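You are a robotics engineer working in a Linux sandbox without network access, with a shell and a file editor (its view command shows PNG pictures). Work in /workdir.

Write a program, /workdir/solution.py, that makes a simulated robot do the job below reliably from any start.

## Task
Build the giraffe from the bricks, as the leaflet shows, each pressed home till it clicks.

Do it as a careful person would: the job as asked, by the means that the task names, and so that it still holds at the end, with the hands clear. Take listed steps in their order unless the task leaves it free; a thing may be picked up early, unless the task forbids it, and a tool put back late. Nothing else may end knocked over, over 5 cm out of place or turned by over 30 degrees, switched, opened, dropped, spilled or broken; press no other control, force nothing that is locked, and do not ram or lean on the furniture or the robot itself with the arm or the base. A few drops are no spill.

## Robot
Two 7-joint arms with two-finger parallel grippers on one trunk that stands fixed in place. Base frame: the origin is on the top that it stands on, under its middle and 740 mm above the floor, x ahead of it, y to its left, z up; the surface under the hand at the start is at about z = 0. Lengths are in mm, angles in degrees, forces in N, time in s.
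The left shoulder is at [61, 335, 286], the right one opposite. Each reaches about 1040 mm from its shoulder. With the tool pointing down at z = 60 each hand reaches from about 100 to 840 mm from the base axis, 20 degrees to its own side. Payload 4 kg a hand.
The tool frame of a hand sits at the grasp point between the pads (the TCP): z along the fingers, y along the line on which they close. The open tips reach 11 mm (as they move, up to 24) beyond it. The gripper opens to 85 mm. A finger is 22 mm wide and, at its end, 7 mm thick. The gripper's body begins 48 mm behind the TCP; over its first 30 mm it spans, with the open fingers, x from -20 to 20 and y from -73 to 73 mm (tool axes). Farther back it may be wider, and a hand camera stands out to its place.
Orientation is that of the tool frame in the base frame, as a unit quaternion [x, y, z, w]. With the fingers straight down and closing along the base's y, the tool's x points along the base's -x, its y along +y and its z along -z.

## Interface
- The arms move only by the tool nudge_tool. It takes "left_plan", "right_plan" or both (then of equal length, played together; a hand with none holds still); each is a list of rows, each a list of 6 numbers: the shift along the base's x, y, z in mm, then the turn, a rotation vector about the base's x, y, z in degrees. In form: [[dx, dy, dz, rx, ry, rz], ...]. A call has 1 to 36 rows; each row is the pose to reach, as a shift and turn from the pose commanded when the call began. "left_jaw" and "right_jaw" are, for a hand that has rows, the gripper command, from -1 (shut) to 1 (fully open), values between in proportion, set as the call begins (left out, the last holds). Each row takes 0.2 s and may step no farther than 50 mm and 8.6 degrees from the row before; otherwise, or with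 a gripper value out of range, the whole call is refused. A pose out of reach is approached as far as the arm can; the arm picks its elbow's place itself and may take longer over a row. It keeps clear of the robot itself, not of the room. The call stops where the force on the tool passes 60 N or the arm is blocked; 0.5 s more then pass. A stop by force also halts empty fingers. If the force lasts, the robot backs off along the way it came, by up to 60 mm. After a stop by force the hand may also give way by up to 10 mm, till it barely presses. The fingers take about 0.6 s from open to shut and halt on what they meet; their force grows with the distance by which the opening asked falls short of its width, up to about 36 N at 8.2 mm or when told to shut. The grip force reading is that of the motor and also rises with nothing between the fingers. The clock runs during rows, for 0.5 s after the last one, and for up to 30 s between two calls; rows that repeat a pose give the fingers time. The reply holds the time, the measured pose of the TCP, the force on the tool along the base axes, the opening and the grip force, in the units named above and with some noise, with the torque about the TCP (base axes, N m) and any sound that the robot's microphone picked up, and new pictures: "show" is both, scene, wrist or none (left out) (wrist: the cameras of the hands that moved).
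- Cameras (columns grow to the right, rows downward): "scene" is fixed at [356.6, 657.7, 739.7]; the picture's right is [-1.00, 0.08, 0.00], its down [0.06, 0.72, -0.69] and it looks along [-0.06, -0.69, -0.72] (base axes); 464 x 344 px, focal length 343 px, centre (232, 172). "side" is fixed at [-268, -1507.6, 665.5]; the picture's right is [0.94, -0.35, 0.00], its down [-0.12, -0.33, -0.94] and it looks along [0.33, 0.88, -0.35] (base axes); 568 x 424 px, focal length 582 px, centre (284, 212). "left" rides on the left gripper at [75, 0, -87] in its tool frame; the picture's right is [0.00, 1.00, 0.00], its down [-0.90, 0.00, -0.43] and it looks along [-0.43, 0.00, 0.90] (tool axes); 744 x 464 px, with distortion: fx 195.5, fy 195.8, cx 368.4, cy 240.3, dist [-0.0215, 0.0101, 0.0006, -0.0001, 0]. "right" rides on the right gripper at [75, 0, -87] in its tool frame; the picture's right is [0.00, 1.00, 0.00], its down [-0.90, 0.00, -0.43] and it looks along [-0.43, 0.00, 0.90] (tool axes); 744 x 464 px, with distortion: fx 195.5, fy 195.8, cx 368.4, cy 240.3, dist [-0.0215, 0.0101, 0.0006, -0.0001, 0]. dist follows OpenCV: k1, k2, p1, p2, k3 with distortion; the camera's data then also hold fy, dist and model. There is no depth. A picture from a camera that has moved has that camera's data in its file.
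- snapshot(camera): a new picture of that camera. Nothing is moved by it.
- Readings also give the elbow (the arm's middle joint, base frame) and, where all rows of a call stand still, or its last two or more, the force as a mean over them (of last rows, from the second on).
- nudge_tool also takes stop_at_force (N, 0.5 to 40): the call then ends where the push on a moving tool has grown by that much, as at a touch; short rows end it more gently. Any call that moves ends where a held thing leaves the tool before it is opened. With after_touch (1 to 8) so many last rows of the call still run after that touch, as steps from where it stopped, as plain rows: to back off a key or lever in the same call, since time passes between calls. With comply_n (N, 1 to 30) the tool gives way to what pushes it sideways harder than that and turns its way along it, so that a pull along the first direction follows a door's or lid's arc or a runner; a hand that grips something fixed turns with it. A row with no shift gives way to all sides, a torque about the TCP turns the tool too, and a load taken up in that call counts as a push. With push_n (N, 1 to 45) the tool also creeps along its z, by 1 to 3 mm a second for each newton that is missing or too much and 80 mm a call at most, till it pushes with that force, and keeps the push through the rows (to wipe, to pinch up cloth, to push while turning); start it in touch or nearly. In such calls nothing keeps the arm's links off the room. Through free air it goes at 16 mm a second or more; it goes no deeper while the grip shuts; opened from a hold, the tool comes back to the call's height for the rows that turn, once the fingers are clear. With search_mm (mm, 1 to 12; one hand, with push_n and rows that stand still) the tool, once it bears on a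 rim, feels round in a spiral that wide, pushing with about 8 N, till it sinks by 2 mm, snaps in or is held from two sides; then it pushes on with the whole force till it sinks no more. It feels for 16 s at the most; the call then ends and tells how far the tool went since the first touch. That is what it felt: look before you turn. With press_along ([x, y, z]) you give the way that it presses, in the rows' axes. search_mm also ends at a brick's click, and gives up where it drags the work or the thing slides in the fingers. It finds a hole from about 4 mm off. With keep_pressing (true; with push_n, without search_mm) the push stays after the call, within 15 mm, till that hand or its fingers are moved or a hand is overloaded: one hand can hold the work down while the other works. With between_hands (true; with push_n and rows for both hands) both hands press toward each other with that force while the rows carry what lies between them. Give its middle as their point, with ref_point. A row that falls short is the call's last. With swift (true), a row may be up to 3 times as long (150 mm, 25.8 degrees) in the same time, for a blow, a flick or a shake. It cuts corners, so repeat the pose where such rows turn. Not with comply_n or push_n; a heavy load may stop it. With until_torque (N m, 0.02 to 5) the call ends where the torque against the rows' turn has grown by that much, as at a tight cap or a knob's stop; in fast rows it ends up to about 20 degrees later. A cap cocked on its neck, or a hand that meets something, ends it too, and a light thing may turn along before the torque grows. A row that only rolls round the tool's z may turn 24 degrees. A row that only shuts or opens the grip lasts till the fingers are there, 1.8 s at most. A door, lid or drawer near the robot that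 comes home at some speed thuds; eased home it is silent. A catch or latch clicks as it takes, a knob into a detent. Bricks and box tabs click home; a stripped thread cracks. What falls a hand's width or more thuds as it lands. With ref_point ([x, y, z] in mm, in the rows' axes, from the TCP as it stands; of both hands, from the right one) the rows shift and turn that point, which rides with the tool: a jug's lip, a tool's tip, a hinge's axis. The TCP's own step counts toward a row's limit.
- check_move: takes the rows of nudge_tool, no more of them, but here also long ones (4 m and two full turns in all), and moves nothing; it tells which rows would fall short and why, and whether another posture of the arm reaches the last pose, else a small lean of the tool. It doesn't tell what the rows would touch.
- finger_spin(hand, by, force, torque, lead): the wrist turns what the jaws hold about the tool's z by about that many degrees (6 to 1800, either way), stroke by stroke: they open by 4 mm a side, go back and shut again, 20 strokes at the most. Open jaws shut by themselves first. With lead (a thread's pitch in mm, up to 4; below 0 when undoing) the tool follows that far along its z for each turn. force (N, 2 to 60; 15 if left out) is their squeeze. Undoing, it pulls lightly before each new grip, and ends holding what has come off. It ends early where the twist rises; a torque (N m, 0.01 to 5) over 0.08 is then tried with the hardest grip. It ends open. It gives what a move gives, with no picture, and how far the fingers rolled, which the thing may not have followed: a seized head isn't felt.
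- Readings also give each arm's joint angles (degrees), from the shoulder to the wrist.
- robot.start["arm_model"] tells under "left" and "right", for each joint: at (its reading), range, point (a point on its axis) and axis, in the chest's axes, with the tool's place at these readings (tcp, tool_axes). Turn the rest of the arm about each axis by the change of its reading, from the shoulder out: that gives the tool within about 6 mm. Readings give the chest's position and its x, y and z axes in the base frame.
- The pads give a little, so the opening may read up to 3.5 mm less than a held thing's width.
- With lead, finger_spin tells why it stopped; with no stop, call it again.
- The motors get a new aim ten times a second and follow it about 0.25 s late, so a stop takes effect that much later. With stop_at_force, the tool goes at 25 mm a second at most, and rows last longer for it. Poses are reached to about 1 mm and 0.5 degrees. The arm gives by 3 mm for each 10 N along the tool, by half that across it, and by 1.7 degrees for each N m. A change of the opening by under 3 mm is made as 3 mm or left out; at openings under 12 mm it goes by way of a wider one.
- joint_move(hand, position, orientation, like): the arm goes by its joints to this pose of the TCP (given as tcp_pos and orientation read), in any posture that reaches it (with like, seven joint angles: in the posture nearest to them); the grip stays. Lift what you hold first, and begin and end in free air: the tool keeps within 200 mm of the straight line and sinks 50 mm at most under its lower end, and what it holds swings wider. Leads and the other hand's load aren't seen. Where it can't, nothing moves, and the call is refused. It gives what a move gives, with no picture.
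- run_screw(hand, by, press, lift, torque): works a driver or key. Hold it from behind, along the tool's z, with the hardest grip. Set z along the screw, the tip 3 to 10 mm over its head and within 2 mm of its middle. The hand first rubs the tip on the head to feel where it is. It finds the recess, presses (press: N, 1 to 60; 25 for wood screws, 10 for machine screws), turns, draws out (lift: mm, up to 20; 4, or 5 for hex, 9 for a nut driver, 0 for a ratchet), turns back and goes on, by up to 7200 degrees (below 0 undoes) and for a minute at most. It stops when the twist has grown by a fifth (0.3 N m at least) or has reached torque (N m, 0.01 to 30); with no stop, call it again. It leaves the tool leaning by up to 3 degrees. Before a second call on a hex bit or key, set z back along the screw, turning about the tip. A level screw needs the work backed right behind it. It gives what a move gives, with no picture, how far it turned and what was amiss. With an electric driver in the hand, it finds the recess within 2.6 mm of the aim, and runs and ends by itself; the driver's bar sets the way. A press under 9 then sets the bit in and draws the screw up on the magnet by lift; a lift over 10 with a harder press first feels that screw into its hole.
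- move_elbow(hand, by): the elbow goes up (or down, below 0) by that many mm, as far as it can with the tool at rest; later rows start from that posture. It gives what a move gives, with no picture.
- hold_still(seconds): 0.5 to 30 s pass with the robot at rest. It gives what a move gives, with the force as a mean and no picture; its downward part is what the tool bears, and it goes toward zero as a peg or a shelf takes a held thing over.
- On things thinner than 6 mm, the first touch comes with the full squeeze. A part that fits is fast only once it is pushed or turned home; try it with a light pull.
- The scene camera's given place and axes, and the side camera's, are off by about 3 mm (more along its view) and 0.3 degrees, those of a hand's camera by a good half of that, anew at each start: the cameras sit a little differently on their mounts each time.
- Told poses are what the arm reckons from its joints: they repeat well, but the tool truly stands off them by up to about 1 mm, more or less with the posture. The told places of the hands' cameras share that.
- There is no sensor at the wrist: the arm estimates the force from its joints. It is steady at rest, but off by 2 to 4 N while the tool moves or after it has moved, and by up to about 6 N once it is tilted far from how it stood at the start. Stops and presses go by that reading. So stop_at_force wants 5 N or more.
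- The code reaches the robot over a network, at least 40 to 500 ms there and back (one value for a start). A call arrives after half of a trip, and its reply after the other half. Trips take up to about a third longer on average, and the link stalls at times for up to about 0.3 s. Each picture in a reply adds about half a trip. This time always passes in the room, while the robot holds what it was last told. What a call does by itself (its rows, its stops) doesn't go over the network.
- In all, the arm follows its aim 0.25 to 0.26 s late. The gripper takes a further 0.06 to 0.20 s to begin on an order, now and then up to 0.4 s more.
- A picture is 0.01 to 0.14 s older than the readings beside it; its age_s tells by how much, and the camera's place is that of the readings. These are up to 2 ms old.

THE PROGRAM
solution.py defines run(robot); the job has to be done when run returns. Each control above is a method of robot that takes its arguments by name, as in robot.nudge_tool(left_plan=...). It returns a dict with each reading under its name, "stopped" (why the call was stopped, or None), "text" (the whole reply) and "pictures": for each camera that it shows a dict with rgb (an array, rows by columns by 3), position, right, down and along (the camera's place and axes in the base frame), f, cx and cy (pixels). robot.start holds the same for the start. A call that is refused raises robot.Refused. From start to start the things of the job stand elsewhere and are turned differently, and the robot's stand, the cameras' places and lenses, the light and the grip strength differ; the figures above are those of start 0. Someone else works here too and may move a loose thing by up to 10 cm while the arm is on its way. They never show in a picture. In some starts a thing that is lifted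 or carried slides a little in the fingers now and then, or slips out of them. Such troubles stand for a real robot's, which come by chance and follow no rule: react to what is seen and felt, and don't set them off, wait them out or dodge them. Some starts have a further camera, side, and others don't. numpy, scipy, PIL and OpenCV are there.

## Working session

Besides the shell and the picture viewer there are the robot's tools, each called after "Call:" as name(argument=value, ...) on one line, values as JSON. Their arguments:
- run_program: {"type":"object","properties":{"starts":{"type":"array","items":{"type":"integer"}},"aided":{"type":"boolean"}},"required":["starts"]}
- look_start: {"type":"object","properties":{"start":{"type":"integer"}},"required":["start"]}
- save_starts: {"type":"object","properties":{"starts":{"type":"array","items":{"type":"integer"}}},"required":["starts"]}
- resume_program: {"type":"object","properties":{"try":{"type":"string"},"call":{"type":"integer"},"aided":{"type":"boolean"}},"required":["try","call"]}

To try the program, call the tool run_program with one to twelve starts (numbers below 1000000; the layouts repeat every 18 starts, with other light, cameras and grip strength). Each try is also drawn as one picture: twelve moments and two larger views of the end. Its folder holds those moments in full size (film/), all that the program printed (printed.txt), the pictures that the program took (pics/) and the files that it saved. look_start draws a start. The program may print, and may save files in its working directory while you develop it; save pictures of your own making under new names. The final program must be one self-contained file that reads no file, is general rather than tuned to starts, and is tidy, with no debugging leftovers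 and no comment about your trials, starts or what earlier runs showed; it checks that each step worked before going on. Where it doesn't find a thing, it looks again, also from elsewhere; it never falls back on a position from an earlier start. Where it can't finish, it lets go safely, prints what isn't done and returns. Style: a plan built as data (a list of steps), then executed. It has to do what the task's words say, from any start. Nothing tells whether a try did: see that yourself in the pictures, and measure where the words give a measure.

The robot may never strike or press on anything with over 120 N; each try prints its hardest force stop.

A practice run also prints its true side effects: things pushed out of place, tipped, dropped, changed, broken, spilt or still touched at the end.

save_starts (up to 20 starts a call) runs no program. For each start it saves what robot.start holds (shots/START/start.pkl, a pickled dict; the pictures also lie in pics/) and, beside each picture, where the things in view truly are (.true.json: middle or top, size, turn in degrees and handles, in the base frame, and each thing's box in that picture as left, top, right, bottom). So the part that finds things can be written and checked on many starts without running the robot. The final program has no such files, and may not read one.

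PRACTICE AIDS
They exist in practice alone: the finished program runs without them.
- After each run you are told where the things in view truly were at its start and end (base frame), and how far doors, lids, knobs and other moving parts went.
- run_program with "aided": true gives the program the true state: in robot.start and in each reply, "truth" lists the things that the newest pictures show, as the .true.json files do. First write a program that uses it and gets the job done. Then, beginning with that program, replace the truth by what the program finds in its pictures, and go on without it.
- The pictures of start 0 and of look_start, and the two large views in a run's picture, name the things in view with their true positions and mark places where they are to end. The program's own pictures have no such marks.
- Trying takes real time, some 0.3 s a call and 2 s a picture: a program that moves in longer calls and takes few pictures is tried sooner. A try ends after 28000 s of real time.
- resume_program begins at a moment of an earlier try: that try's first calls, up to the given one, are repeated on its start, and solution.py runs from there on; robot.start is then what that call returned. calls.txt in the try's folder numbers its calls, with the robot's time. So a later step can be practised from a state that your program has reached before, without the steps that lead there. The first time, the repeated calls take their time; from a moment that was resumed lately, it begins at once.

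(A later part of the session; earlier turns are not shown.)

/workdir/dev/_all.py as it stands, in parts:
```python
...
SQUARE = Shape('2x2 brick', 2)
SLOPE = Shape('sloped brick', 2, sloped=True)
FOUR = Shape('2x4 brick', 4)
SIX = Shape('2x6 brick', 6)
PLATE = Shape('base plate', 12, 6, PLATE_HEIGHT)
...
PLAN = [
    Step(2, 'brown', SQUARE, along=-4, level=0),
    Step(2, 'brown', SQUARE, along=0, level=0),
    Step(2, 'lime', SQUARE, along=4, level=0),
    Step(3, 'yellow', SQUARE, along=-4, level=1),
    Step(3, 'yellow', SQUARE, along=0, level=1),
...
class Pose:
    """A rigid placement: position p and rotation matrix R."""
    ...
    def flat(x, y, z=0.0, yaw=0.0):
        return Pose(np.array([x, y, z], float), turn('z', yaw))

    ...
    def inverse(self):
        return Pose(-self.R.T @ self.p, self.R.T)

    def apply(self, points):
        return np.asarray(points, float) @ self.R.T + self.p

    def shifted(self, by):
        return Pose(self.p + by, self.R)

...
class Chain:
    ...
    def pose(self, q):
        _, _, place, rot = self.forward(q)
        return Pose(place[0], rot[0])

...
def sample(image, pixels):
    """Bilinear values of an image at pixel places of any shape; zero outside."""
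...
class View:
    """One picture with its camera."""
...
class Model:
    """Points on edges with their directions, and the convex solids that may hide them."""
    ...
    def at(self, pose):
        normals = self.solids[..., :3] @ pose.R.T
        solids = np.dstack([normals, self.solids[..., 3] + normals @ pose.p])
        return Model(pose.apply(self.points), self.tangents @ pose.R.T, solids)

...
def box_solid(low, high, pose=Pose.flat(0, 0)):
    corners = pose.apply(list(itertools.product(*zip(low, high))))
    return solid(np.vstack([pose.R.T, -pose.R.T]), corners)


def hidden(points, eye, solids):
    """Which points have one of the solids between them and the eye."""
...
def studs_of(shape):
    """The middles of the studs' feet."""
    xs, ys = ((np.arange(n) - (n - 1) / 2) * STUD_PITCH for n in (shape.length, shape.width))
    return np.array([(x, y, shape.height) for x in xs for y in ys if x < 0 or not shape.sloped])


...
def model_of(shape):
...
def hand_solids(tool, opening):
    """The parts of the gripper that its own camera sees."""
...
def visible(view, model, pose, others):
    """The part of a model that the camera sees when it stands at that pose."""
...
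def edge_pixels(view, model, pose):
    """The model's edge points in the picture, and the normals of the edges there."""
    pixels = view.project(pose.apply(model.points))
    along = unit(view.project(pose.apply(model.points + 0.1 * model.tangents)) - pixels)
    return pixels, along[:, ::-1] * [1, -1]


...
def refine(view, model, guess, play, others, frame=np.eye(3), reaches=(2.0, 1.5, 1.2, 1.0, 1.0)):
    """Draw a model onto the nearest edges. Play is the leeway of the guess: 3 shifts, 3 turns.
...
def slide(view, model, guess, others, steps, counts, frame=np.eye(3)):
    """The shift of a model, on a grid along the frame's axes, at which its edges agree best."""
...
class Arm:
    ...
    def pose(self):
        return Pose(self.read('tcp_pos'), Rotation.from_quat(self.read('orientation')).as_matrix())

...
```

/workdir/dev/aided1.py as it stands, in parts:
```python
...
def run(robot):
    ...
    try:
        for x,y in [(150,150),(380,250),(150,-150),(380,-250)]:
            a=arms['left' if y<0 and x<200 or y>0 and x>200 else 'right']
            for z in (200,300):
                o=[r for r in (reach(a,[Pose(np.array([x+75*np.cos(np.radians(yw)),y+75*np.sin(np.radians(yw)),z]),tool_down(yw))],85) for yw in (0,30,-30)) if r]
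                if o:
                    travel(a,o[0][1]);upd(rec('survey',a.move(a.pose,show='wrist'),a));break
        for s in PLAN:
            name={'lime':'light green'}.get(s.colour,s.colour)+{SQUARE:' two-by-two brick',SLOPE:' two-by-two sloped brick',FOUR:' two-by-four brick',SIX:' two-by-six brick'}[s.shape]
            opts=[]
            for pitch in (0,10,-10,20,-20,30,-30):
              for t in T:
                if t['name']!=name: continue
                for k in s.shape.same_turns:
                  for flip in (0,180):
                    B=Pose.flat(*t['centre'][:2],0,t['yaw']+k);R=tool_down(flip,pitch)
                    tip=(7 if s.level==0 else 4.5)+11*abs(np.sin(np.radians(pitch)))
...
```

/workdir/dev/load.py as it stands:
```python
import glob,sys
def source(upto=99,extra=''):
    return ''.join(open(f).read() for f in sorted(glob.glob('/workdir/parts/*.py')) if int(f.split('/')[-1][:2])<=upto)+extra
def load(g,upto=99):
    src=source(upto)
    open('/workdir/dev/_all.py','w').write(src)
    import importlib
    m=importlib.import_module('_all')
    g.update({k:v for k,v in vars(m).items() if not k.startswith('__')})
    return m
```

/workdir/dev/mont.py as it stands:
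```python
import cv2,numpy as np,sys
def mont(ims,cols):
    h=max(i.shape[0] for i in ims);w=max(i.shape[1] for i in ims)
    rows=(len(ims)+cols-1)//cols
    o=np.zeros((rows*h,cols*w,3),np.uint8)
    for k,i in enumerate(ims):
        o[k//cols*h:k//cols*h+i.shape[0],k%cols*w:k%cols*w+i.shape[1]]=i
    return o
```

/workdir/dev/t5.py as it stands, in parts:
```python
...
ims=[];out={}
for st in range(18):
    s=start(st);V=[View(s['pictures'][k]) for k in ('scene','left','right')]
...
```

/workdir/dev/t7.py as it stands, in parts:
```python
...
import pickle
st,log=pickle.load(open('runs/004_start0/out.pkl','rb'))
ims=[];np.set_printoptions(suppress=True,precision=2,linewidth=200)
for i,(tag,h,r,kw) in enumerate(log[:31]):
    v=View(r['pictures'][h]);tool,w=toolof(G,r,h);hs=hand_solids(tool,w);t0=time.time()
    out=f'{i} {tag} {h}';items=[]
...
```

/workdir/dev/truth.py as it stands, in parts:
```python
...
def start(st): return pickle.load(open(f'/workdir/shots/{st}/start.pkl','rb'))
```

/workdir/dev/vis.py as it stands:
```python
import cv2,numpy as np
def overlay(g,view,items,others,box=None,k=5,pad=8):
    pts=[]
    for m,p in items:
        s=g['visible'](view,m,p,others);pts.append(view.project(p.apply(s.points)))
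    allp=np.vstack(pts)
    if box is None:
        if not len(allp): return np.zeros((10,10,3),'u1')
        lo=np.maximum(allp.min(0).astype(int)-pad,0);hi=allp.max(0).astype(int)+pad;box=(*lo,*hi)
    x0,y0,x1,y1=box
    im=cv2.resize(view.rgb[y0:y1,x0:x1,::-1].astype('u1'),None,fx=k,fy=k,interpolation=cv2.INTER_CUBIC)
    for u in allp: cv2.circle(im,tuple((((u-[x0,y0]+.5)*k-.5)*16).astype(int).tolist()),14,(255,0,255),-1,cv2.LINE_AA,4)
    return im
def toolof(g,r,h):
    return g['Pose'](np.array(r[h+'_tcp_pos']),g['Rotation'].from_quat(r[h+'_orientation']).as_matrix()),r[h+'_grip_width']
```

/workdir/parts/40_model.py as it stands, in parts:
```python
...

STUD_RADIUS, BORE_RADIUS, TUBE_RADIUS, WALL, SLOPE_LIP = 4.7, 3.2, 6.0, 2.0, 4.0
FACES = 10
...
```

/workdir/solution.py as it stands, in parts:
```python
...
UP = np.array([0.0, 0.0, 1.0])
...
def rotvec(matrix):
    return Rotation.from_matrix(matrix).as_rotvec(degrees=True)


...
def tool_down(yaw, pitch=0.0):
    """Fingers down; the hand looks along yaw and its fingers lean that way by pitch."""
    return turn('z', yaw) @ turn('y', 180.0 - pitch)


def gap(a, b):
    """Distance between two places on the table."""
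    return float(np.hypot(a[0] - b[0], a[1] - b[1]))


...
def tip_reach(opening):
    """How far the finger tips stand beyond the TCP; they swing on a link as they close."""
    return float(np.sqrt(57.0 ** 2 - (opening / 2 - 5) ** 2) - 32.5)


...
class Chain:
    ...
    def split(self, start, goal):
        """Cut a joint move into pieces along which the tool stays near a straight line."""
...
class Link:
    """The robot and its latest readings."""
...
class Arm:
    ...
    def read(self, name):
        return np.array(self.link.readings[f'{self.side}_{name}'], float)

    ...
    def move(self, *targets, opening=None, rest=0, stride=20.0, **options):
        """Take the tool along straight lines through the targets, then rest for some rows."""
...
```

View /workdir/view/a.png

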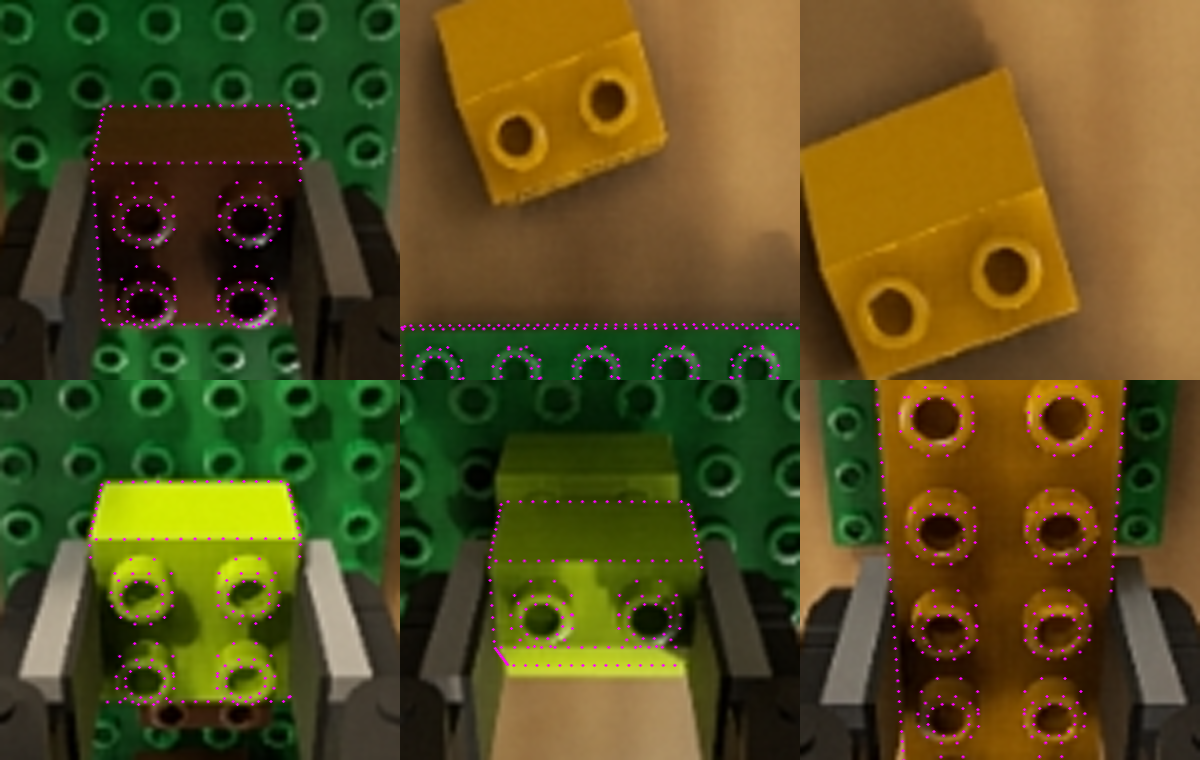

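```bash
cd /workdir; cat > dev/t8.py <<'E'
import sys,time;sys.path.insert(0,'dev')
from load import *;M=load(globals());G=vars(M)
from mont import *
from vis import *
import pickle
st,log=pickle.load(open('runs/004_start0/out.pkl','rb'))
np.set_printoptions(suppress=True,precision=2,linewidth=200)
SH={'green base plate':PLATE,'two-by-two brick':SQUARE,'sloped brick':SLOPE,'four brick':FOUR,'six brick':SIX}
obs=[]
for i,(tag,h,r,kw) in enumerate(log[4:28]):
    v=View(r['pictures'][h]);tool,w=toolof(G,r,h);hs=hand_solids(tool,w)
    if w<35: hs=np.concatenate([hs,[box_solid((-22,-17,3),(22,17,33),tool)]])
    for t in r['truth']:
        if t['centre'][2]>13: continue
        sh=[s for k,s in SH.items() if t['name'].endswith(k)][0]
        B=Pose.flat(*t['centre'][:2],0,t['yaw'])
        if np.linalg.norm(B.p-v.pose.p)>190: continue
        m=model_of(sh);o=hs
        if sh is PLATE: o=np.concatenate([hs]+[model_of(SQUARE).at(B@s.seat).solids for s in PLAN[:kw['step']+(tag=='up')]])
        cands=[B@Pose.flat(0,0,0,k) for k in ((0,90,180,270) if sh.sloped else (0,))]
        res=[refine(v,m,slide(v,m,c.shifted([0,0,-3.4 if h=='left' else 0]),o,(1,1,1),(4,4,0))[0],(5,5,1,.3,.3,3),o) for c in cands]
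        k=int(np.argmax([x[1] for x in res]));P,sc=res[k]
        if sh.sloped: print(k,round(sc,2),end='; ')
        if sc>.45 and len(visible(v,m,P,o).points)>100: obs.append((v,sh,P,o,t['name']))
print(len(obs))
# mean gradient magnitude as function of (radius,height) about studs, and about box edges
def prof(fn,A,Bv,sel):
    out=np.zeros((len(A),len(Bv)))
    for v,sh,P,o,n in obs:
        if not sel(sh): continue
        pts,tan=fn(sh,A[len(A)//2],Bv[len(Bv)//2])
        if not len(pts): continue
        keep=~hidden(P.apply(pts),v.pose.p,o)&~hidden(pts,P.inverse().apply(v.pose.p),model_of(sh).solids[:1]-[0,0,0,.8])
        if not keep.any(): continue
        for i,a in enumerate(A):
            for j,b in enumerate(Bv):
                pts,tan=fn(sh,a,b);px,nr=edge_pixels(v,Model(pts[keep],tan[keep],None),P)
                dx,dy=(sample(pl,px) for pl in v.slopes)
                out[i,j]+=np.linalg.norm(dx*nr[:,:1]+dy*nr[:,1:],axis=1).sum()
    return out/out.max()
ang=np.arange(16)*np.pi/8;C=np.c_[np.cos(ang),np.sin(ang),0*ang];Tn=np.c_[-np.sin(ang),np.cos(ang),0*ang]
def rings(sh,r,h): S=studs_of(sh);return (S[:,None]+r*C+[0,0,h]).reshape(-1,3),np.tile(Tn,(len(S),1))
A=np.arange(2.2,5.6,.2);Bv=np.arange(3.1,5.6,.3)
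print(Bv)
for sel in (lambda s:s is PLATE,lambda s:s is not PLATE):
    o=prof(rings,A,Bv,sel)
    for a,row in zip(A,o): print(round(a,1),row)
ys=np.arange(-14,15,2.)
lip=lambda sh,x,z:(np.c_[0*ys+x,ys,0*ys+z],np.tile([0,1.,0],(len(ys),1)))
Z=np.arange(3,10,.5);print(Z,prof(lip,[15.9],Z,lambda s:s.sloped))
X=np.arange(-2,2.1,.4);print(X,prof(lip,X,[19.2],lambda s:s.sloped).T)
E
python3 dev/t8.py
```

```text
0 0.74; 0 0.8; 0 0.76; 0 0.85; 0 0.75; 0 0.75; 0 0.77; 0 0.77; 0 0.83; 0 0.75; 22
[3.1 3.4 3.7 4.  4.3 4.6 4.9 5.2 5.5]
2.2 [0.6  0.64 0.69 0.73 0.77 0.79 0.81 0.81 0.8 ]
2.4 [0.7  0.75 0.79 0.84 0.88 0.91 0.92 0.91 0.89]
2.6 [0.77 0.82 0.88 0.92 0.96 0.98 0.98 0.97 0.93]
2.8 [0.81 0.86 0.91 0.95 0.98 1.   1.   0.97 0.92]
3.0 [0.81 0.85 0.89 0.92 0.94 0.95 0.93 0.9  0.86]
3.2 [0.77 0.79 0.81 0.82 0.82 0.82 0.8  0.77 0.74]
3.4 [0.7  0.7  0.69 0.67 0.65 0.64 0.62 0.6  0.58]
3.6 [0.63 0.6  0.56 0.51 0.47 0.43 0.42 0.42 0.43]
3.8 [0.57 0.53 0.47 0.4  0.34 0.29 0.28 0.3  0.34]
4.0 [0.52 0.48 0.43 0.37 0.32 0.29 0.29 0.31 0.35]
4.2 [0.49 0.47 0.45 0.43 0.41 0.4  0.4  0.4  0.41]
4.4 [0.48 0.49 0.5  0.5  0.51 0.51 0.51 0.5  0.48]
4.6 [0.48 0.51 0.53 0.55 0.57 0.58 0.57 0.55 0.53]
4.8 [0.46 0.49 0.52 0.55 0.57 0.58 0.57 0.56 0.53]
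5.0 [0.43 0.45 0.48 0.5  0.52 0.53 0.53 0.52 0.5 ]
5.2 [0.39 0.4  0.42 0.44 0.45 0.46 0.46 0.45 0.44]
5.4 [0.35 0.35 0.35 0.36 0.37 0.38 0.38 0.38 0.37]
2.2 [0.78 0.79 0.8  0.8  0.79 0.79 0.78 0.76 0.74]
2.4 [0.88 0.9  0.91 0.92 0.91 0.9  0.88 0.84 0.8 ]
2.6 [0.93 0.96 0.98 0.99 0.99 0.97 0.93 0.89 0.83]
2.8 [0.93 0.96 0.99 1.   0.99 0.97 0.93 0.88 0.83]
3.0 [0.87 0.9  0.93 0.94 0.93 0.9  0.87 0.83 0.79]
3.2 [0.76 0.79 0.8  0.81 0.8  0.79 0.76 0.74 0.71]
3.4 [0.64 0.64 0.64 0.64 0.65 0.64 0.64 0.63 0.62]
3.6 [0.51 0.5  0.48 0.48 0.48 0.49 0.5  0.51 0.52]
3.8 [0.41 0.39 0.36 0.35 0.35 0.36 0.39 0.41 0.43]
4.0 [0.35 0.33 0.31 0.29 0.29 0.3  0.31 0.34 0.37]
4.2 [0.33 0.32 0.31 0.3  0.3  0.3  0.3  0.31 0.33]
4.4 [0.34 0.34 0.34 0.33 0.33 0.33 0.32 0.32 0.32]
4.6 [0.34 0.35 0.35 0.35 0.35 0.35 0.34 0.33 0.32]
4.8 [0.34 0.34 0.35 0.35 0.35 0.35 0.34 0.33 0.32]
5.0 [0.31 0.31 0.32 0.33 0.33 0.33 0.32 0.31 0.3 ]
5.2 [0.27 0.27 0.28 0.28 0.29 0.28 0.28 0.28 0.27]
5.4 [0.23 0.23 0.23 0.24 0.24 0.24 0.24 0.24 0.24]
[3.  3.5 4.  4.5 5.  5.5 6.  6.5 7.  7.5 8.  8.5 9.  9.5] [[0.73 0.8  0.87 0.93 0.97 1.   1.   0.98 0.93 0.83 0.73 0.64 0.57 0.51]]
[-2.  -1.6 -1.2 -0.8 -0.4 -0.   0.4  0.8  1.2  1.6  2. ] [[0.61 0.72 0.85 0.93 0.86 1.   0.87 0.46 0.24 0.16 0.12]]
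```

```bash
cd /workdir; sed -i 's/= 4.7, 3.2, 6.0, 2.0, 4.0/= 4.7, 2.8, 6.0, 2.0, 6.0/' parts/40_model.py; python3 dev/t7.py | grep held | cut -c1-110 | head -12; cat > dev/aided2.py <<'E'
import pickle,time
np.set_printoptions(suppress=True,precision=2,linewidth=200)
def brief(r,h):
    lines=[l[:60] for l in r['text'].split('\n') if not l.startswith(('left_','right_','time:','chest','left joints','right joints'))]
    return f"F={r.get(h+'_mean force',r.get(h+'_wrist_force'))} T={r.get(h+'_torque')} {lines}"
def run(robot):
    link=Link(robot);a=Arm(link,'left');log=[]
    T=robot.start['truth']
    t=[t for t in T if 'plate' in t['name']][0];plate=Pose.flat(*t['centre'][:2],0,t['yaw'])
    b=min([t for t in T if t['name'].endswith('two-by-two brick') and 'brown' not in t['name']],key=lambda t:gap(t['centre'],(380,100)))
    G=Pose(np.array([0,0,7+tip_reach(32)]),tool_down(0))
    yaw=min([b['yaw']+90*k for k in range(-4,4)],key=lambda y:abs(y+70))
    g=Pose.flat(*b['centre'][:2],0,yaw)@G
    a.move(g.shifted(55*UP),opening=46,stride=40);a.move(g,rest=1);a.move(g,opening=0,rest=2);a.move(g.shifted(55*UP))
    if plate.yaw>0: plate=plate@Pose.flat(0,0,0,180)
    seat=Pose.flat(0,0,6.4);held=G.inverse()
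    p=plate@seat@G
    a.move(p.shifted(45*UP))
    def look():
        nonlocal plate,held
        p=plate@seat@held.inverse()
        r=a.move(p.shifted(12*UP),rest=1,show='wrist');v=View(r['pictures']['left']);tool=a.pose
        log.append(r)
        hs=hand_solids(tool,a.opening);m=model_of(SQUARE)
        g,_=slide(v,m,tool@held,hs,(1,1,1),(4,3,5),tool.R)
        P,s1=refine(v,m,g,(5,3,3,.5,1,.5),hs,tool.R);held=tool.inverse()@P
        hs=np.concatenate([hs,m.at(P).solids]);m=model_of(PLATE)
        g,_=slide(v,m,plate,hs,(1,1,1),(4,4,4))
        plate,s2=refine(v,m,g,(5,5,3,.5,.5,2),hs)
        print(' look held',held.p,rotvec(held.R@G.R),'plate',plate.p,rotvec(plate.R),round(s1,2),round(s2,2))
    for dx,dy,dyaw in [(0,0,0),(.5,0,0),(-.5,0,0),(1,0,0),(-1,0,0),(1.5,0,0),(-1.5,0,0),(0,.5,0),(0,-.5,0),(0,1,0),(0,-1,0),(0,1.5,0),(0,-1.5,0),(0,0,2),(0,0,-2),(0,0,4),(0,0,0)]:
        look()
        want=plate@seat@Pose.flat(dx,dy,0,dyaw)@held.inverse()
        want=Pose(want.p,tool_down(want.yaw+180))
        a.move(want.shifted(6*UP),rest=2);a.move(want.shifted(6*UP),rest=1)
        print('offset',dx,dy,dyaw,'at',plate.R.T@(a.pose.p-want.p))
        for dz in (-3,-2):
            r=robot.nudge_tool(left_plan=[[0,0,dz/2,0,0,0]]+[[0,0,dz,0,0,0]]*3);link.readings=r
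            print('    ',plate.R.T@(a.pose.p-want.p),brief(r,'left'))
    for i in range(14):
        r=robot.nudge_tool(left_plan=[[0,0,-1,0,0,0]]*3);link.readings=r
        print('    ',plate.R.T@(a.pose.p-want.p),brief(r,'left'))
        if r['left_mean force'][2]>40: break
    print(r['truth'][:3])
    pickle.dump(log,open('out.pkl','wb'))
    print('.'*3000)
E
cat parts/*.py dev/aided2.py > solution.py
```

```text
5 over left held [0.19 1.24 3.75] [ 0.1  -0.64 -0.29] 0.64 plate [-1.68 -0.37 -3.3 ] [-0.06 -0.35  0.26] 0.66 
6 near left held [0.55 0.93 3.24] [ 0.05 -0.59 -0.16] 0.66 plate [-1.31  0.03 -3.32] [ 0.2 -0.2  0.3] 0.67 yaw
9 over left held [0.2  1.22 4.68] [-0.04  0.25 -0.09] 0.64 plate [-1.9  -0.46 -3.27] [-0.   -0.36  0.34] 0.75 
10 near left held [0.67 1.04 3.53] [ 0.05 -0.16 -0.12] 0.63 plate [-1.87 -0.54 -3.02] [ 0.06 -0.21  0.31] 0.74
13 over left held [ 1.34 -0.57  4.44] [-0.09  0.42  0.04] 0.72 plate [-1.24  1.67 -3.25] [-0.17 -0.53  0.23] 0
14 near left held [ 1.47 -0.36  4.24] [-0.03  0.25 -0.11] 0.73 plate [-0.83  1.58 -3.1 ] [-0.37 -0.24  0.4 ] 0
17 over left held [0.04 0.96 3.2 ] [ 0.14  0.06 -0.43] 0.69 plate [-1.51 -0.15 -3.49] [ 0.01 -0.36  0.06] 0.59
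18 near left held [0.13 1.03 3.01] [ 0.06 -0.11 -0.42] 0.72 plate [-1.73 -0.17 -3.21] [ 0.14 -0.25  0.12] 0.59
21 over right held [0.57 1.51 1.52] [0.03 1.14 0.17] 0.73 plate [-1.64 -1.68  0.22] [-0.2  -0.29  0.34] 0.65 y
22 near right held [0.62 1.91 0.83] [0.05 0.27 0.15] 0.76 plate [-1.79 -1.85  0.24] [-0.17 -0.19  0.34] 0.68 y
25 over left held [-2.35  1.06  4.14] [-0.11 -1.26 -0.  ] 0.75 plate [-1.49 -0.19 -3.35] [-0.23 -0.31  0.41] 0
26 near left held [-2.32  1.39  4.25] [-0.24 -1.2  -0.12] 0.67 plate [-1.53 -0.09 -3.45] [-0.04 -0.19  0.37] 0
```

Call:
run_program(starts=[0], aided=true)

```text
start 0: the program ran to its end; ended at 152 s after 104 calls; force stops 0; side effects: giraffe is still touched; picture: runs/005_start0/film.png
truly, at the start (base frame, mm): green base plate middle [260.0, 13.0, 5.0], turned 87.0 degrees; brown two-by-two brick middle [369.0, 5.0, 12.0], turned -170.0 degrees; brown two-by-two brick middle [410.0, 87.0, 12.0], turned 101.0 degrees; light green two-by-two brick middle [425.0, 339.0, 12.0], turned -22.0 degrees; yellow two-by-two brick middle [421.0, -106.0, 12.0], turned -155.0 degrees; yellow two-by-two brick middle [256.0, 255.0, 12.0], turned -152.0 degrees; light green two-by-two sloped brick middle [366.0, -262.0, 12.0], turned 142.0 degrees; yellow two-by-six brick middle [133.0, 110.0, 12.0], turned 30.0 degrees; yellow two-by-two sloped brick middle [268.0, -125.0, 12.0], turned -74.0 degrees; orange two-by-two brick middle [259.0, -215.0, 12.0], turned 76.0 degrees; yellow two-by-two brick middle [404.0, 261.0, 12.0], turned -3.0 degrees; orange two-by-two brick middle [101.0, -57.0, 12.0], turned 17.0 degrees; yellow two-by-two brick middle [325.0, -324.0, 12.0], turned -80.0 degrees; orange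 two-by-two brick middle [350.0, 110.0, 12.0], turned -73.0 degrees; yellow two-by-four brick middle [218.0, -393.0, 12.0], turned -42.0 degrees; brown two-by-two sloped brick middle [459.0, 190.0, 12.0], turned 172.0 degrees
truly, at the end (base frame, mm): green base plate middle [260.0, 14.0, 5.0], turned 87.0 degrees; brown two-by-two brick middle [369.0, 5.0, 12.0], turned -170.0 degrees; brown two-by-two brick middle [410.0, 87.0, 12.0], turned 101.0 degrees; light green two-by-two brick middle [425.0, 339.0, 12.0], turned -22.0 degrees; yellow two-by-two brick middle [421.0, -106.0, 12.0], turned -155.0 degrees; yellow two-by-two brick middle [256.0, 255.0, 12.0], turned -152.0 degrees; light green two-by-two sloped brick middle [366.0, -262.0, 12.0], turned 142.0 degrees; yellow two-by-six brick middle [133.0, 110.0, 12.0], turned 30.0 degrees; yellow two-by-two sloped brick middle [268.0, -125.0, 12.0], turned -74.0 degrees; orange two-by-two brick middle [259.0, -215.0, 12.0], turned 76.0 degrees; yellow two-by-two brick middle [404.0, 261.0, 12.0], turned -3.0 degrees; orange two-by-two brick middle [101.0, -57.0, 12.0], turned 17.0 degrees; yellow two-by-two brick middle [325.0, -324.0, 12.0], turned -80.0 degrees; orange two-by-two brick middle [387.0, 165.0, 12.0], turned -76.0 degrees; yellow two-by-four brick middle [218.0, -393.0, 12.0], turned -42.0 degrees; brown two-by-two sloped brick middle [459.0, 190.0, 12.0], turned 172.0 degrees
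................................................................................................................................................................................................................................................................................................................................................................................................................................................................................................................................................................................................................................................................................................................................................................................................................................................................................................................................................................................................................................................................................................................................................................................................................................................................................................................................................................................................................................................................................................................................................................................................................................................................................................................................................................................................................................................................................................................................................................................................................................................................................................................................................................................................................................................................................................................................................................................................................................................................................................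...................................................................................................
```

```bash
cd /workdir; d=$(ls -d runs/* | tail -1); grep -v '^\.\.\.' $d/printed.txt | cut -c1-170
```

```text
 look held [ 2.24 -0.   32.67] [-0.05 -0.45 -0.09] plate [259.08  14.71  -3.24] [ -0.08  -0.37 -92.61] 0.18 0.81
offset 0 0 0 at [0.03 0.25 5.58]
     [0.11 0.45 3.08] F=[-0.13, -1.33, 1.19] T=[0.18, -0.11, 0.08] []
     [ 0.22 -0.16  0.78] F=[1.75, -0.71, 0.18] T=[0.07, 0.31, 0.12] []
 look held [ 4.08 -0.12 32.74] [ 0.03 -1.   -0.14] plate [259.18  14.51  -3.09] [ -0.01  -0.41 -92.61] 0.18 0.82
offset 0.5 0 0 at [-0.13  0.15  5.91]
     [0.16 0.05 3.01] F=[-0.04, 0.25, 1.32] T=[0.02, 0.04, 0.1] []
     [0.14 0.24 0.81] F=[0.06, 0.53, 1.59] T=[-0.09, 0.07, 0.07] []
 look held [ 4.55  0.34 29.32] [-0.07 -0.42 -0.14] plate [259.3   14.89  -3.2 ] [ -0.08  -0.44 -92.61] 0.15 0.82
offset -0.5 0 0 at [0.68 0.29 5.98]
     [0.86 0.39 3.08] F=[0.55, 1.03, 1.02] T=[-0.18, 0.01, 0.06] []
     [1.14 0.6  2.08] F=[1.4, 0.69, 3.32] T=[0.0, 0.17, 0.16] []
 look held [ 0.74 -2.9  35.15] [-0.03 -0.91 -0.14] plate [259.02  15.21  -3.17] [ -0.03  -0.37 -92.61] 0.18 0.82
offset 1 0 0 at [-0.12  0.14  6.52]
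     [-0.33  0.02  3.32] F=[-0.75, -1.35, 0.28] T=[0.22, -0.18, 0.17] []
     [-0.33  0.02  1.32] F=[-0.08, -0.27, 0.46] T=[0.13, -0.08, 0.1] []
 look held [ 1.83 -1.68 33.28] [-0.08 -1.   -0.13] plate [259.12  15.25  -3.29] [ -0.08  -0.35 -92.61] 0.19 0.81
offset -1 0 0 at [-0.47 -0.97  6.25]
     [-0.61 -0.48  2.65] F=[-0.04, 0.51, 0.35] T=[0.08, -0.06, 0.16] []
     [-0.44 -0.08  1.45] F=[0.67, -0.7, 0.49] T=[0.1, 0.06, 0.11] []
 look held [ 2.54 -0.37 31.87] [-0.08 -0.9  -0.17] plate [259.07  15.22  -3.33] [  0.    -0.4  -92.63] 0.17 0.81
offset 1.5 0 0 at [-0.33  0.01  5.79]
     [-0.35  0.1   3.39] F=[-0.53, 1.88, 0.9] T=[-0.17, -0.11, 0.14] []
     [0.04 0.2  1.09] F=[-0.13, 1.09, 1.04] T=[-0.11, 0.04, 0.16] []
 look held [-1.85 -3.69 38.87] [-0.09 -1.31 -0.14] plate [259.11  15.12  -3.11] [ -0.08  -0.38 -92.62] 0.15 0.81
offset -1.5 0 0 at [0.43 0.61 6.11]
     [0.71 0.61 3.21] F=[0.48, 1.2, 1.17] T=[-0.17, 0.06, 0.13] []
     [0.59 0.8  1.01] F=[0.73, 0.36, 0.42] T=[-0.01, 0.05, 0.09] []
 look held [-1.46 -2.6  38.62] [-0.12 -1.16 -0.09] plate [259.02  15.35  -3.14] [ -0.02  -0.42 -92.62] 0.24 0.8
offset 0 0.5 0 at [0.31 0.51 5.79]
     [ 0.43 -0.2   3.39] F=[0.06, -0.11, 1.13] T=[0.11, 0.07, 0.07] []
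     [0.49 0.3  0.99] F=[0.01, -0.46, 0.41] T=[0.03, -0.03, 0.09] []
 look held [-0.84 -1.97 37.61] [-0.16 -0.92 -0.1 ] plate [259.13  15.38  -3.2 ] [  0.08  -0.43 -92.64] 0.23 0.8
offset 0 -0.5 0 at [0.12 0.46 6.17]
     [0.11 0.54 3.47] F=[0.09, -0.1, 1.23] T=[0.05, 0.03, 0.18] []
     [0.1  0.43 1.07] F=[0.39, -0.15, 0.8] T=[0.03, 0.0, 0.16] []
 look held [-3.53 -0.96 42.57] [-0.09 -0.82 -0.17] plate [259.14  15.2   -3.18] [  0.07  -0.34 -92.6 ] 0.24 0.8
offset 0 1 0 at [-0.04  0.74  5.66]
     [ 0.3  -0.36  3.06] F=[0.11, 0.1, -0.03] T=[0.02, 0.02, 0.1] []
     [0.27 0.23 0.76] F=[2.12, 0.04, -0.03] T=[-0.01, 0.23, 0.22] []
 look held [-4.66 -0.94 44.14] [ 0.   -1.62 -0.23] plate [259.23  15.56  -3.09] [  0.04  -0.45 -92.6 ] 0.21 0.79
offset 0 -1 0 at [-0.32  0.95  5.94]
     [-0.4   0.33  3.34] F=[-0.83, -0.21, 0.01] T=[0.06, -0.1, 0.03] []
     [-0.02  0.53  0.64] F=[0.17, 0.31, 1.15] T=[0.02, -0.01, 0.13] []
 look held [-2.17 -0.66 39.52] [ 0.08 -1.3  -0.31] plate [259.09  15.14  -3.28] [  0.08  -0.55 -92.63] 0.26 0.78
offset 0 1.5 0 at [-0.34  0.88  6.1 ]
     [-0.25  0.76  2.7 ] F=[0.22, 1.65, 0.1] T=[-0.21, 0.05, 0.19] []
     [-0.14  0.35  1.21] F=[-0.96, 0.66, 0.74] T=[-0.02, -0.14, 0.09] []
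 look held [-0.95 -0.51 37.46] [ 0.13 -1.4  -0.41] plate [259.14  15.24  -3.23] [  0.04  -0.45 -92.61] 0.24 0.8
offset 0 -1.5 0 at [-0.62 -0.64  5.97]
     [-0.36 -0.14  2.26] F=[-0.23, 0.38, 1.09] T=[0.01, -0.06, 0.1] []
     [-0.18  0.06  1.26] F=[0.29, 0.91, 0.49] T=[-0.1, 0.01, 0.15] []
 look held [ 0.56 -1.23 35.65] [ 0.19 -1.25 -0.43] plate [258.83  15.25  -3.39] [  0.03  -0.42 -92.63] 0.26 0.8
offset 0 0 2 at [-0.41  0.3   5.55]
     [-0.24  0.59  3.15] F=[-0.15, 0.78, 1.42] T=[-0.04, 0.04, 0.17] []
     [-0.01 -0.11  0.85] F=[0.09, 0.25, 0.59] T=[0.05, 0.01, 0.12] []
 look held [-1.52 -1.87 38.49] [ 0.2  -1.08 -0.45] plate [259.03  15.08  -3.42] [  0.01  -0.45 -92.62] 0.22 0.81
offset 0 0 -2 at [ 0.28 -0.27  6.1 ]
     [0.54 0.43 3.39] F=[-0.4, 0.41, 0.86] T=[-0.06, -0.12, 0.0] []
     [0.53 0.32 1.19] F=[0.48, -0.13, 0.52] T=[0.13, 0.1, 0.08] []
 look held [-1.47 -0.49 38.4 ] [ 0.22 -1.26 -0.54] plate [259.13  15.18  -3.15] [  0.03  -0.45 -92.62] 0.24 0.8
offset 0 0 4 at [-0.24 -0.11  5.82]
     [-0.05 -0.12  2.72] F=[0.36, 0.56, 1.92] T=[0.06, -0.12, 0.17] []
     [-0.37 -0.04  1.02] F=[0.77, 1.17, 0.92] T=[-0.07, 0.03, 0.01] []
 look held [ 1.19 -0.26 33.33] [ 0.27 -1.82 -0.59] plate [259.15  15.2   -3.12] [  0.    -0.36 -92.64] 0.21 0.8
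offset 0 0 0 at [0.12 0.36 6.33]
     [0.19 0.65 3.13] F=[-1.65, 0.48, 0.72] T=[0.02, -0.27, 0.02] []
     [0.29 0.44 1.03] F=[-0.49, -0.89, 0.74] T=[0.14, -0.04, 0.14] []
     [0.08 0.63 0.03] F=[-0.69, 0.58, 0.51] T=[-0.08, -0.08, 0.13] []
     [ 0.27  0.63 -1.17] F=[0.63, 1.85, 0.22] T=[-0.34, 0.15, 0.12] []
     [ 0.17  0.53 -1.97] F=[0.58, 1.22, 0.65] T=[-0.11, 0.01, 0.11] []
     [ 0.27  0.63 -2.07] F=[0.32, 1.55, 2.82] T=[-0.11, 0.03, 0.1] []
     [ 0.27  0.63 -2.07] F=[0.03, 2.2, 5.51] T=[-0.1, 0.02, 0.1] []
     [ 0.27  0.63 -2.07] F=[-0.23, 2.69, 8.13] T=[-0.06, 0.03, 0.12] []
     [ 0.27  0.53 -2.07] F=[-0.38, 3.28, 10.76] T=[-0.05, 0.02, 0.1] []
     [ 0.27  0.53 -2.17] F=[-0.6, 3.83, 13.25] T=[-0.04, 0.04, 0.1] []
     [ 0.27  0.53 -2.17] F=[-0.83, 4.44, 15.69] T=[-0.04, 0.08, 0.1] []
     [ 0.27  0.53 -2.17] F=[-1.0, 4.93, 18.33] T=[-0.03, 0.07, 0.14] []
     [ 0.27  0.53 -2.17] F=[-1.17, 5.4, 20.88] T=[-0.02, 0.06, 0.12] []
     [ 0.27  0.53 -2.17] F=[-1.35, 5.93, 23.38] T=[-0.04, 0.09, 0.09] []
     [ 0.27  0.53 -2.17] F=[-1.51, 6.47, 25.99] T=[0.01, 0.11, 0.14] []
     [ 0.27  0.53 -2.17] F=[-1.73, 6.99, 28.53] T=[0.02, 0.09, 0.11] []
[{'name': 'green base plate', 'centre': [260.0, 14.0, 5.0], 'size': [192.0, 96.0, 11.0], 'yaw': 87.0, 'tilt': 0, 'foot_top_z': [0.0, 11.0]}, {'name': 'brown two-by-two br
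```

```bash
cd /workdir; python3 - <<'E'
s=open('dev/aided2.py').read()
s=s.replace("""    a.move(g.shifted(55*UP),opening=46,stride=40);a.move(g,rest=1)""","""    r=a.move(g.shifted(55*UP),opening=46,stride=40,rest=2,show='both')
    b=min([t for t in r['truth'] if t['name']==b['name']],key=lambda t:gap(t['centre'],b['centre']))
    yaw=min([b['yaw']+90*k for k in range(-4,4)],key=lambda y:abs(y+70))
    g=Pose.flat(*b['centre'][:2],0,yaw)@G
    a.move(g.shifted(55*UP));a.move(g,rest=1)""")
s=s.replace("""        a.move(want.shifted(6*UP),rest=2);a.move(want.shifted(6*UP),rest=1)
        print('offset',dx,dy,dyaw,'at',plate.R.T@(a.pose.p-want.p))
        for dz in (-3,-2):
            r=robot.nudge_tool(left_plan=[[0,0,dz/2,0,0,0]]+[[0,0,dz,0,0,0]]*3);link.readings=r
            print('    ',plate.R.T@(a.pose.p-want.p),brief(r,'left'))
""","""        e=[]
        for h in (9.5,8,6.5,5.3):
            a.move(want.shifted(h*UP),rest=1);e.append(plate.R.T@(a.pose.p-want.p))
        print('offset',dx,dy,dyaw,'at',*e,round(a.pose.yaw-want.yaw,2))
        for dz in (-2.5,-2.5):
            r=robot.nudge_tool(left_plan=[[0,0,dz/2,0,0,0]]+[[0,0,dz,0,0,0]]*3);link.readings=r
            print('    ',plate.R.T@(a.pose.p-want.p),brief(r,'left'))
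""")
s=s.replace("range(14)","range(18)").replace("print('.'*3000)","print(' '*3000)")
open('dev/aided2.py','w').write(s)
E
cat parts/*.py dev/aided2.py > solution.py
```

```text
(no output)
```

Call:
run_program(starts=[0], aided=true)

```text
start 0: the program ran to its end; ended at 199 s after 143 calls; force stops 0; side effects: giraffe is still touched; picture: runs/006_start0/film.png
truly, at the start (base frame, mm): green base plate middle [260.0, 13.0, 5.0], turned 87.0 degrees; brown two-by-two brick middle [369.0, 5.0, 12.0], turned -170.0 degrees; brown two-by-two brick middle [410.0, 87.0, 12.0], turned 101.0 degrees; light green two-by-two brick middle [425.0, 339.0, 12.0], turned -22.0 degrees; yellow two-by-two brick middle [421.0, -106.0, 12.0], turned -155.0 degrees; yellow two-by-two brick middle [256.0, 255.0, 12.0], turned -152.0 degrees; light green two-by-two sloped brick middle [366.0, -262.0, 12.0], turned 142.0 degrees; yellow two-by-six brick middle [133.0, 110.0, 12.0], turned 30.0 degrees; yellow two-by-two sloped brick middle [268.0, -125.0, 12.0], turned -74.0 degrees; orange two-by-two brick middle [259.0, -215.0, 12.0], turned 76.0 degrees; yellow two-by-two brick middle [404.0, 261.0, 12.0], turned -3.0 degrees; orange two-by-two brick middle [101.0, -57.0, 12.0], turned 17.0 degrees; yellow two-by-two brick middle [325.0, -324.0, 12.0], turned -80.0 degrees; orange two-by-two brick middle [350.0, 110.0, 12.0], turned -73.0 degrees; yellow two-by-four brick middle [218.0, -393.0, 12.0], turned -42.0 degrees; brown two-by-two sloped brick middle [459.0, 190.0, 12.0], turned 172.0 degrees
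truly, at the end (base frame, mm): green base plate middle [265.0, 14.0, 63.0], turned 88.0 degrees; brown two-by-two brick middle [369.0, 5.0, 12.0], turned -170.0 degrees; brown two-by-two brick middle [410.0, 87.0, 12.0], turned 101.0 degrees; light green two-by-two brick middle [425.0, 339.0, 12.0], turned -22.0 degrees; yellow two-by-two brick middle [421.0, -106.0, 12.0], turned -155.0 degrees; yellow two-by-two brick middle [256.0, 255.0, 12.0], turned -152.0 degrees; light green two-by-two sloped brick middle [366.0, -262.0, 12.0], turned 142.0 degrees; yellow two-by-six brick middle [133.0, 110.0, 12.0], turned 30.0 degrees; yellow two-by-two sloped brick middle [268.0, -125.0, 12.0], turned -74.0 degrees; orange two-by-two brick middle [259.0, -215.0, 12.0], turned 76.0 degrees; yellow two-by-two brick middle [404.0, 261.0, 12.0], turned -3.0 degrees; orange two-by-two brick middle [101.0, -57.0, 12.0], turned 17.0 degrees; yellow two-by-two brick middle [325.0, -324.0, 12.0], turned -80.0 degrees; orange two-by-two brick middle [265.0, 14.0, 79.0], turned -92.0 degrees; yellow two-by-four brick middle [218.0, -393.0, 12.0], turned -42.0 degrees; brown two-by-two sloped brick middle [459.0, 190.0, 12.0], turned 172.0 degrees
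```

```bash
cd /workdir; d=$(ls -d runs/* | tail -1); sed 's/ T=\[[^]]*\]//; s/  */ /g' $d/printed.txt | cut -c1-150
```

```text
 look held [ 1.48 -0.24 33.7 ] [ 0.08 0.05 -0.02] plate [259.29 14.72 -3.01] [ 0.07 -0.29 -92.64] 0.74 0.76
offset 0 0 0 at [0.37 0.4 9.7 ] [-0.74 0.54 7.8 ] [ 0.11 -0.62 6.6 ] [0.07 0.27 5.6 ] -0.09
 [0.24 0.67 3.1 ] F=[1.24, 0.35, 2.02] []
 [0.24 0.57 2.8 ] F=[0.71, 1.41, 7.56] []
 look held [ 1.66 -0.48 33.46] [ 0.09 -0.15 -0.05] plate [259.15 15.28 2.9 ] [ 0.37 -0.68 -92.61] 0.73 0.77
offset 0.5 0 0 at [-0.4 0.08 10.44] [-0.6 -0.25 8.04] [ 0.59 -0.01 6.64] [-0.43 0.22 5.04] 0.23
 [-0.15 0.51 2.53] F=[0.63, 0.41, -1.1] []
 [0.04 0.49 0.43] F=[-0.6, -0.55, -0.61] []
 look held [ 1.35 -0.53 33.56] [ 0.09 -0.22 -0.14] plate [259.43 15.32 8.08] [ 2.44 -1.88 -92.23] 0.73 0.52
offset -0.5 0 0 at [-0.56 0.77 9.36] [0.67 0.17 8.2 ] [-0.72 0.16 7.09] [0.39 0.19 4.79] 0.43
 [0.5 0.09 2.49] F=[0.38, 0.34, -0.48] []
 [ 0.42 0.05 -0.21] F=[0.21, 0.0, 0.1] []
 look held [ 1.33 -0.57 33.7 ] [ 0.01 -0.31 -0.14] plate [260.44 14.4 12.71] [ 3.07 -2.27 -92.25] 0.72 0.37
offset 1 0 0 at [-0.54 0.48 8.94] [-0.52 0.25 8.35] [-0.01 0.34 6.15] [-0.4 0.36 5.14] -0.21
 [-0.28 0.24 3.05] F=[-0.32, 0.59, -0.08] []
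 [-0.17 0.4 0.63] F=[-0.03, -0.17, 1.35] []
 look held [ 1.4 -0.17 34.11] [ 0.01 -0.31 -0.06] plate [261.38 14.58 17.1 ] [ 3.46 -2.03 -92.15] 0.73 0.38
offset -1 0 0 at [0.36 0.01 9. ] [-0.87 1.22 8.11] [ 0.29 -0.01 7. ] [-0.7 0.45 5.25] -0.07
 [-0.26 0.41 2.75] F=[0.3, 0.87, -1.37] []
 [-0.4 -0.26 -0.01] F=[0.79, -0.57, -0.83] []
 look held [ 1.14 -0.83 33.86] [ 0.04 -0.4 -0.01] plate [261.48 14.78 22.35] [ 4.81 -1.8 -92.04] 0.72 0.45
offset 1.5 0 0 at [-0.83 0.92 9.1 ] [-0.15 -0.14 7.9 ] [0.16 0.68 6.65] [-0.32 0.98 5.5 ] 0.06
 [0.09 0.49 2.84] F=[-0.23, 0.24, -0.36] []
 [0.17 0.41 0.35] F=[-0.84, 0.76, 0.2] []
 look held [ 1.24 -0.33 33.84] [-0.04 -0.28 0.06] plate [262.34 14.9 27.17] [ 4.84 -1.32 -91.93] 0.72 0.38
offset -1.5 0 0 at [-0.53 0.63 9.86] [-0.35 0.78 7.65] [-0.5 0.5 6.56] [-0.1 -0.49 5.04] 0.03
 [-0.11 -0.36 2.52] F=[0.8, -0.7, -0.21] []
 [ 0.07 -0.4 0.43] F=[1.27, -0.21, -0.47] []
 look held [ 1.12 -0.56 33.64] [-0.06 -0.11 -0.19] plate [262.63 15.02 31.6 ] [ 5.32 -1.46 -91.62] 0.7 0.38
offset 0 0.5 0 at [-0.49 0.66 9.75] [-0.44 1.71 7.66] [-0.42 -0.3 6.31] [-0.23 0.57 5.85] 0.15
 [0.01 0.45 2.76] F=[-0.06, 1.2, 0.66] []
 [0.11 0.18 0.48] F=[0.22, -0.38, -0.08] []
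 look held [ 1.11 -0.49 33.98] [-0.08 0.02 -0.2 ] plate [263.62 14.94 36.02] [ 5.38 -1.26 -91.79] 0.71 0.35
offset 0 -0.5 0 at [-1.43 0.17 8.55] [0.26 0.33 8.72] [-0.35 0.93 6.24] [-0.66 -0.18 5. ] 0.01
 [-0.25 -0.15 2.51] F=[-0.17, 0.66, -0.41] []
 [-0.33 -0.53 0.12] F=[-0.34, 0.07, -0.15] []
 look held [ 1.23 -0.12 33.59] [-0.12 0.02 -0.25] plate [265.49 15.14 40.91] [ 6.19 -1.36 -91.79] 0.7 0.42
offset 0 1 0 at [-0.1 0.44 9.57] [-0.93 0.96 7.67] [0.27 0.46 6.17] [-0.98 0.54 5.09] 0.05
 [-0.64 0.43 2.51] F=[-0.03, 0.54, 0.39] []
 [-0.63 0.46 0.49] F=[0.85, 0.4, -0.25] []
 look held [ 1.29 -0.44 33.91] [-0.15 -0.14 -0.25] plate [265.5 16.2 45.96] [ 7.21 -1.02 -91.92] 0.71 0.49
offset 0 -1 0 at [-0.86 1.02 9.94] [-0.51 0.94 7.86] [-0.22 0.07 7.05] [-0.24 1.29 5.03] 0.3
 [-0.33 0.45 2.48] F=[-0.08, -0.22, -1.45] []
 [-0.16 0.32 -0.11] F=[-0.84, 0.36, 0.49] []
 look held [ 1.12 -0.07 33.71] [-0.17 -0.11 -0.24] plate [266.46 17.36 51.25] [ 8.29 -0.77 -92.05] 0.71 0.51
offset 0 1.5 0 at [-0.29 0.72 10.21] [-1.2 0.74 7.71] [-0.17 0.44 6.41] [0.01 0.54 5.31] -0.33
 [-0.3 0.97 2.72] F=[0.37, 1.07, 1.16] []
 [0.12 0.72 0.16] F=[-0.21, 0.9, -0.95] []
 look held [ 1.43 -0.5 33.72] [-0.16 -0.01 -0.23] plate [266.47 18.43 56.28] [ 8.61 -0.1 -91.81] 0.73 0.41
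offset 0 -1.5 0 at [-1.83 1.21 8.78] [-0.17 0.62 8.49] [-0.86 0.48 6.22] [-0.58 0.6 5.33] 0.32
 [-0.35 0.57 2.83] F=[-0.39, 1.5, 1.1] []
 [-0.14 0.37 0.75] F=[0.33, 0.59, 1.02] []
 look held [ 1.55 -0.19 33.71] [-0.09 -0.05 -0.12] plate [266.62 18.64 60.69] [ 8.87 0.12 -91.67] 0.73 0.41
offset 0 0 2 at [-1.87 1.09 9.92] [-0.33 0.81 7.68] [-0.23 1.01 6.56] [-1.04 -0.18 4.98] 0.24
 [-1. -0.4 2.68] F=[0.61, -0.31, 0.69] []
 [-0.42 -0.66 -0.06] F=[0.49, 1.02, 0.48] []
 look held [ 1.47 -0.24 33.8 ] [-0.13 0.02 -0.2 ] plate [267.68 18.6 65.09] [ 8.85 0.49 -91.72] 0.73 0.37
offset 0 0 -2 at [-1.67 0.66 8.78] [-0.37 0.51 7.92] [-1.25 0.56 6.61] [-0.22 0.48 5.42] 0.09
 [0.03 0.26 3.04] F=[0.94, 0.28, 0.21] []
 [0.3 0.13 0.45] F=[0.52, 0.46, 0.3] []
 look held [ 1.53 -0.45 33.67] [-0.2 0.01 -0.16] plate [267.39 19.66 70.29] [ 8.59 2.05 -91.75] 0.74 0.49
offset 0 0 4 at [-1.74 1.3 9.44] [-0.86 -0.31 7.64] [-0.53 1.09 6.07] [-0.59 -0.11 6.14] 0.08
 [0.12 0.2 3.38] F=[0.09, 0.48, 0.17] []
 [0.18 0.33 1.06] F=[0.26, 0.94, -0.43] []
 look held [ 1.26 -0.33 33.73] [-0.14 -0.18 -0.14] plate [268.18 20.83 75.63] [ 10.67 1.57 -91.93] 0.74 0.52
offset 0 0 0 at [-1.38 1.2 9.39] [-1.08 0.5 7.37] [-1.02 0.58 6.16] [-0.08 0.49 5.99] 0.2
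 [0.1 0.31 3.19] F=[0.51, 1.04, -0.52] []
 [ 0.56 -0.14 0.66] F=[0.97, 0.65, 0.48] []
 [ 0.71 -0.15 -0.43] F=[1.29, -0.12, 0.64] []
 [ 0.73 -0.07 -0.64] F=[1.33, -0.2, 0.76] []
 [ 0.93 -0.4 -2. ] F=[1.3, -0.19, 0.48] []
 [ 1.05 -0.56 -3.59] F=[1.34, 0.1, -0.32] []
 [ 1.02 -0.62 -4.09] F=[1.01, 0.36, 0.38] []
 [ 1.05 -0.52 -5.11] F=[0.53, 0.27, -0.02] []
 [ 1.41 -0.53 -6.28] F=[0.71, 0.59, 0.2] []
 [ 1.47 -0.48 -6.78] F=[0.79, 0.57, 0.32] []
 [ 1.47 -0.82 -8.17] F=[1.32, 0.73, -1.27] []
 [ 1.67 -1.06 -9.54] F=[0.66, 0.67, 0.01] []
 [ 1.69 -0.98 -9.75] F=[0.56, 0.71, 0.16] []
 [ 1.77 -0.82 -11.17] F=[1.35, 0.01, 0.06] []
 [ 1.9 -1.11 -12.04] F=[0.77, 0.53, 0.08] []
 [ 1.97 -1.23 -13.24] F=[-0.34, 0.58, 0.09] []
 [ 2.13 -1.27 -13.71] F=[0.16, -0.11, 0.28] []
 [ 2.33 -1.51 -15.08] F=[0.1, 0.08, -1.47] []
 [ 2.65 -1.59 -15.95] F=[-0.08, 0.92, -0.5] []
 [ 2.94 -1.43 -17.44] F=[1.08, 0.38, -0.58] []
[{'name': 'green base plate', 'centre': [265.0, 14.0, 63.0], 'size': [192.0, 96.0, 11.0], 'yaw': 88.0, 'tilt': 0, 'foot_top_z': [57.0, 69.0]}, {'name'
 
```

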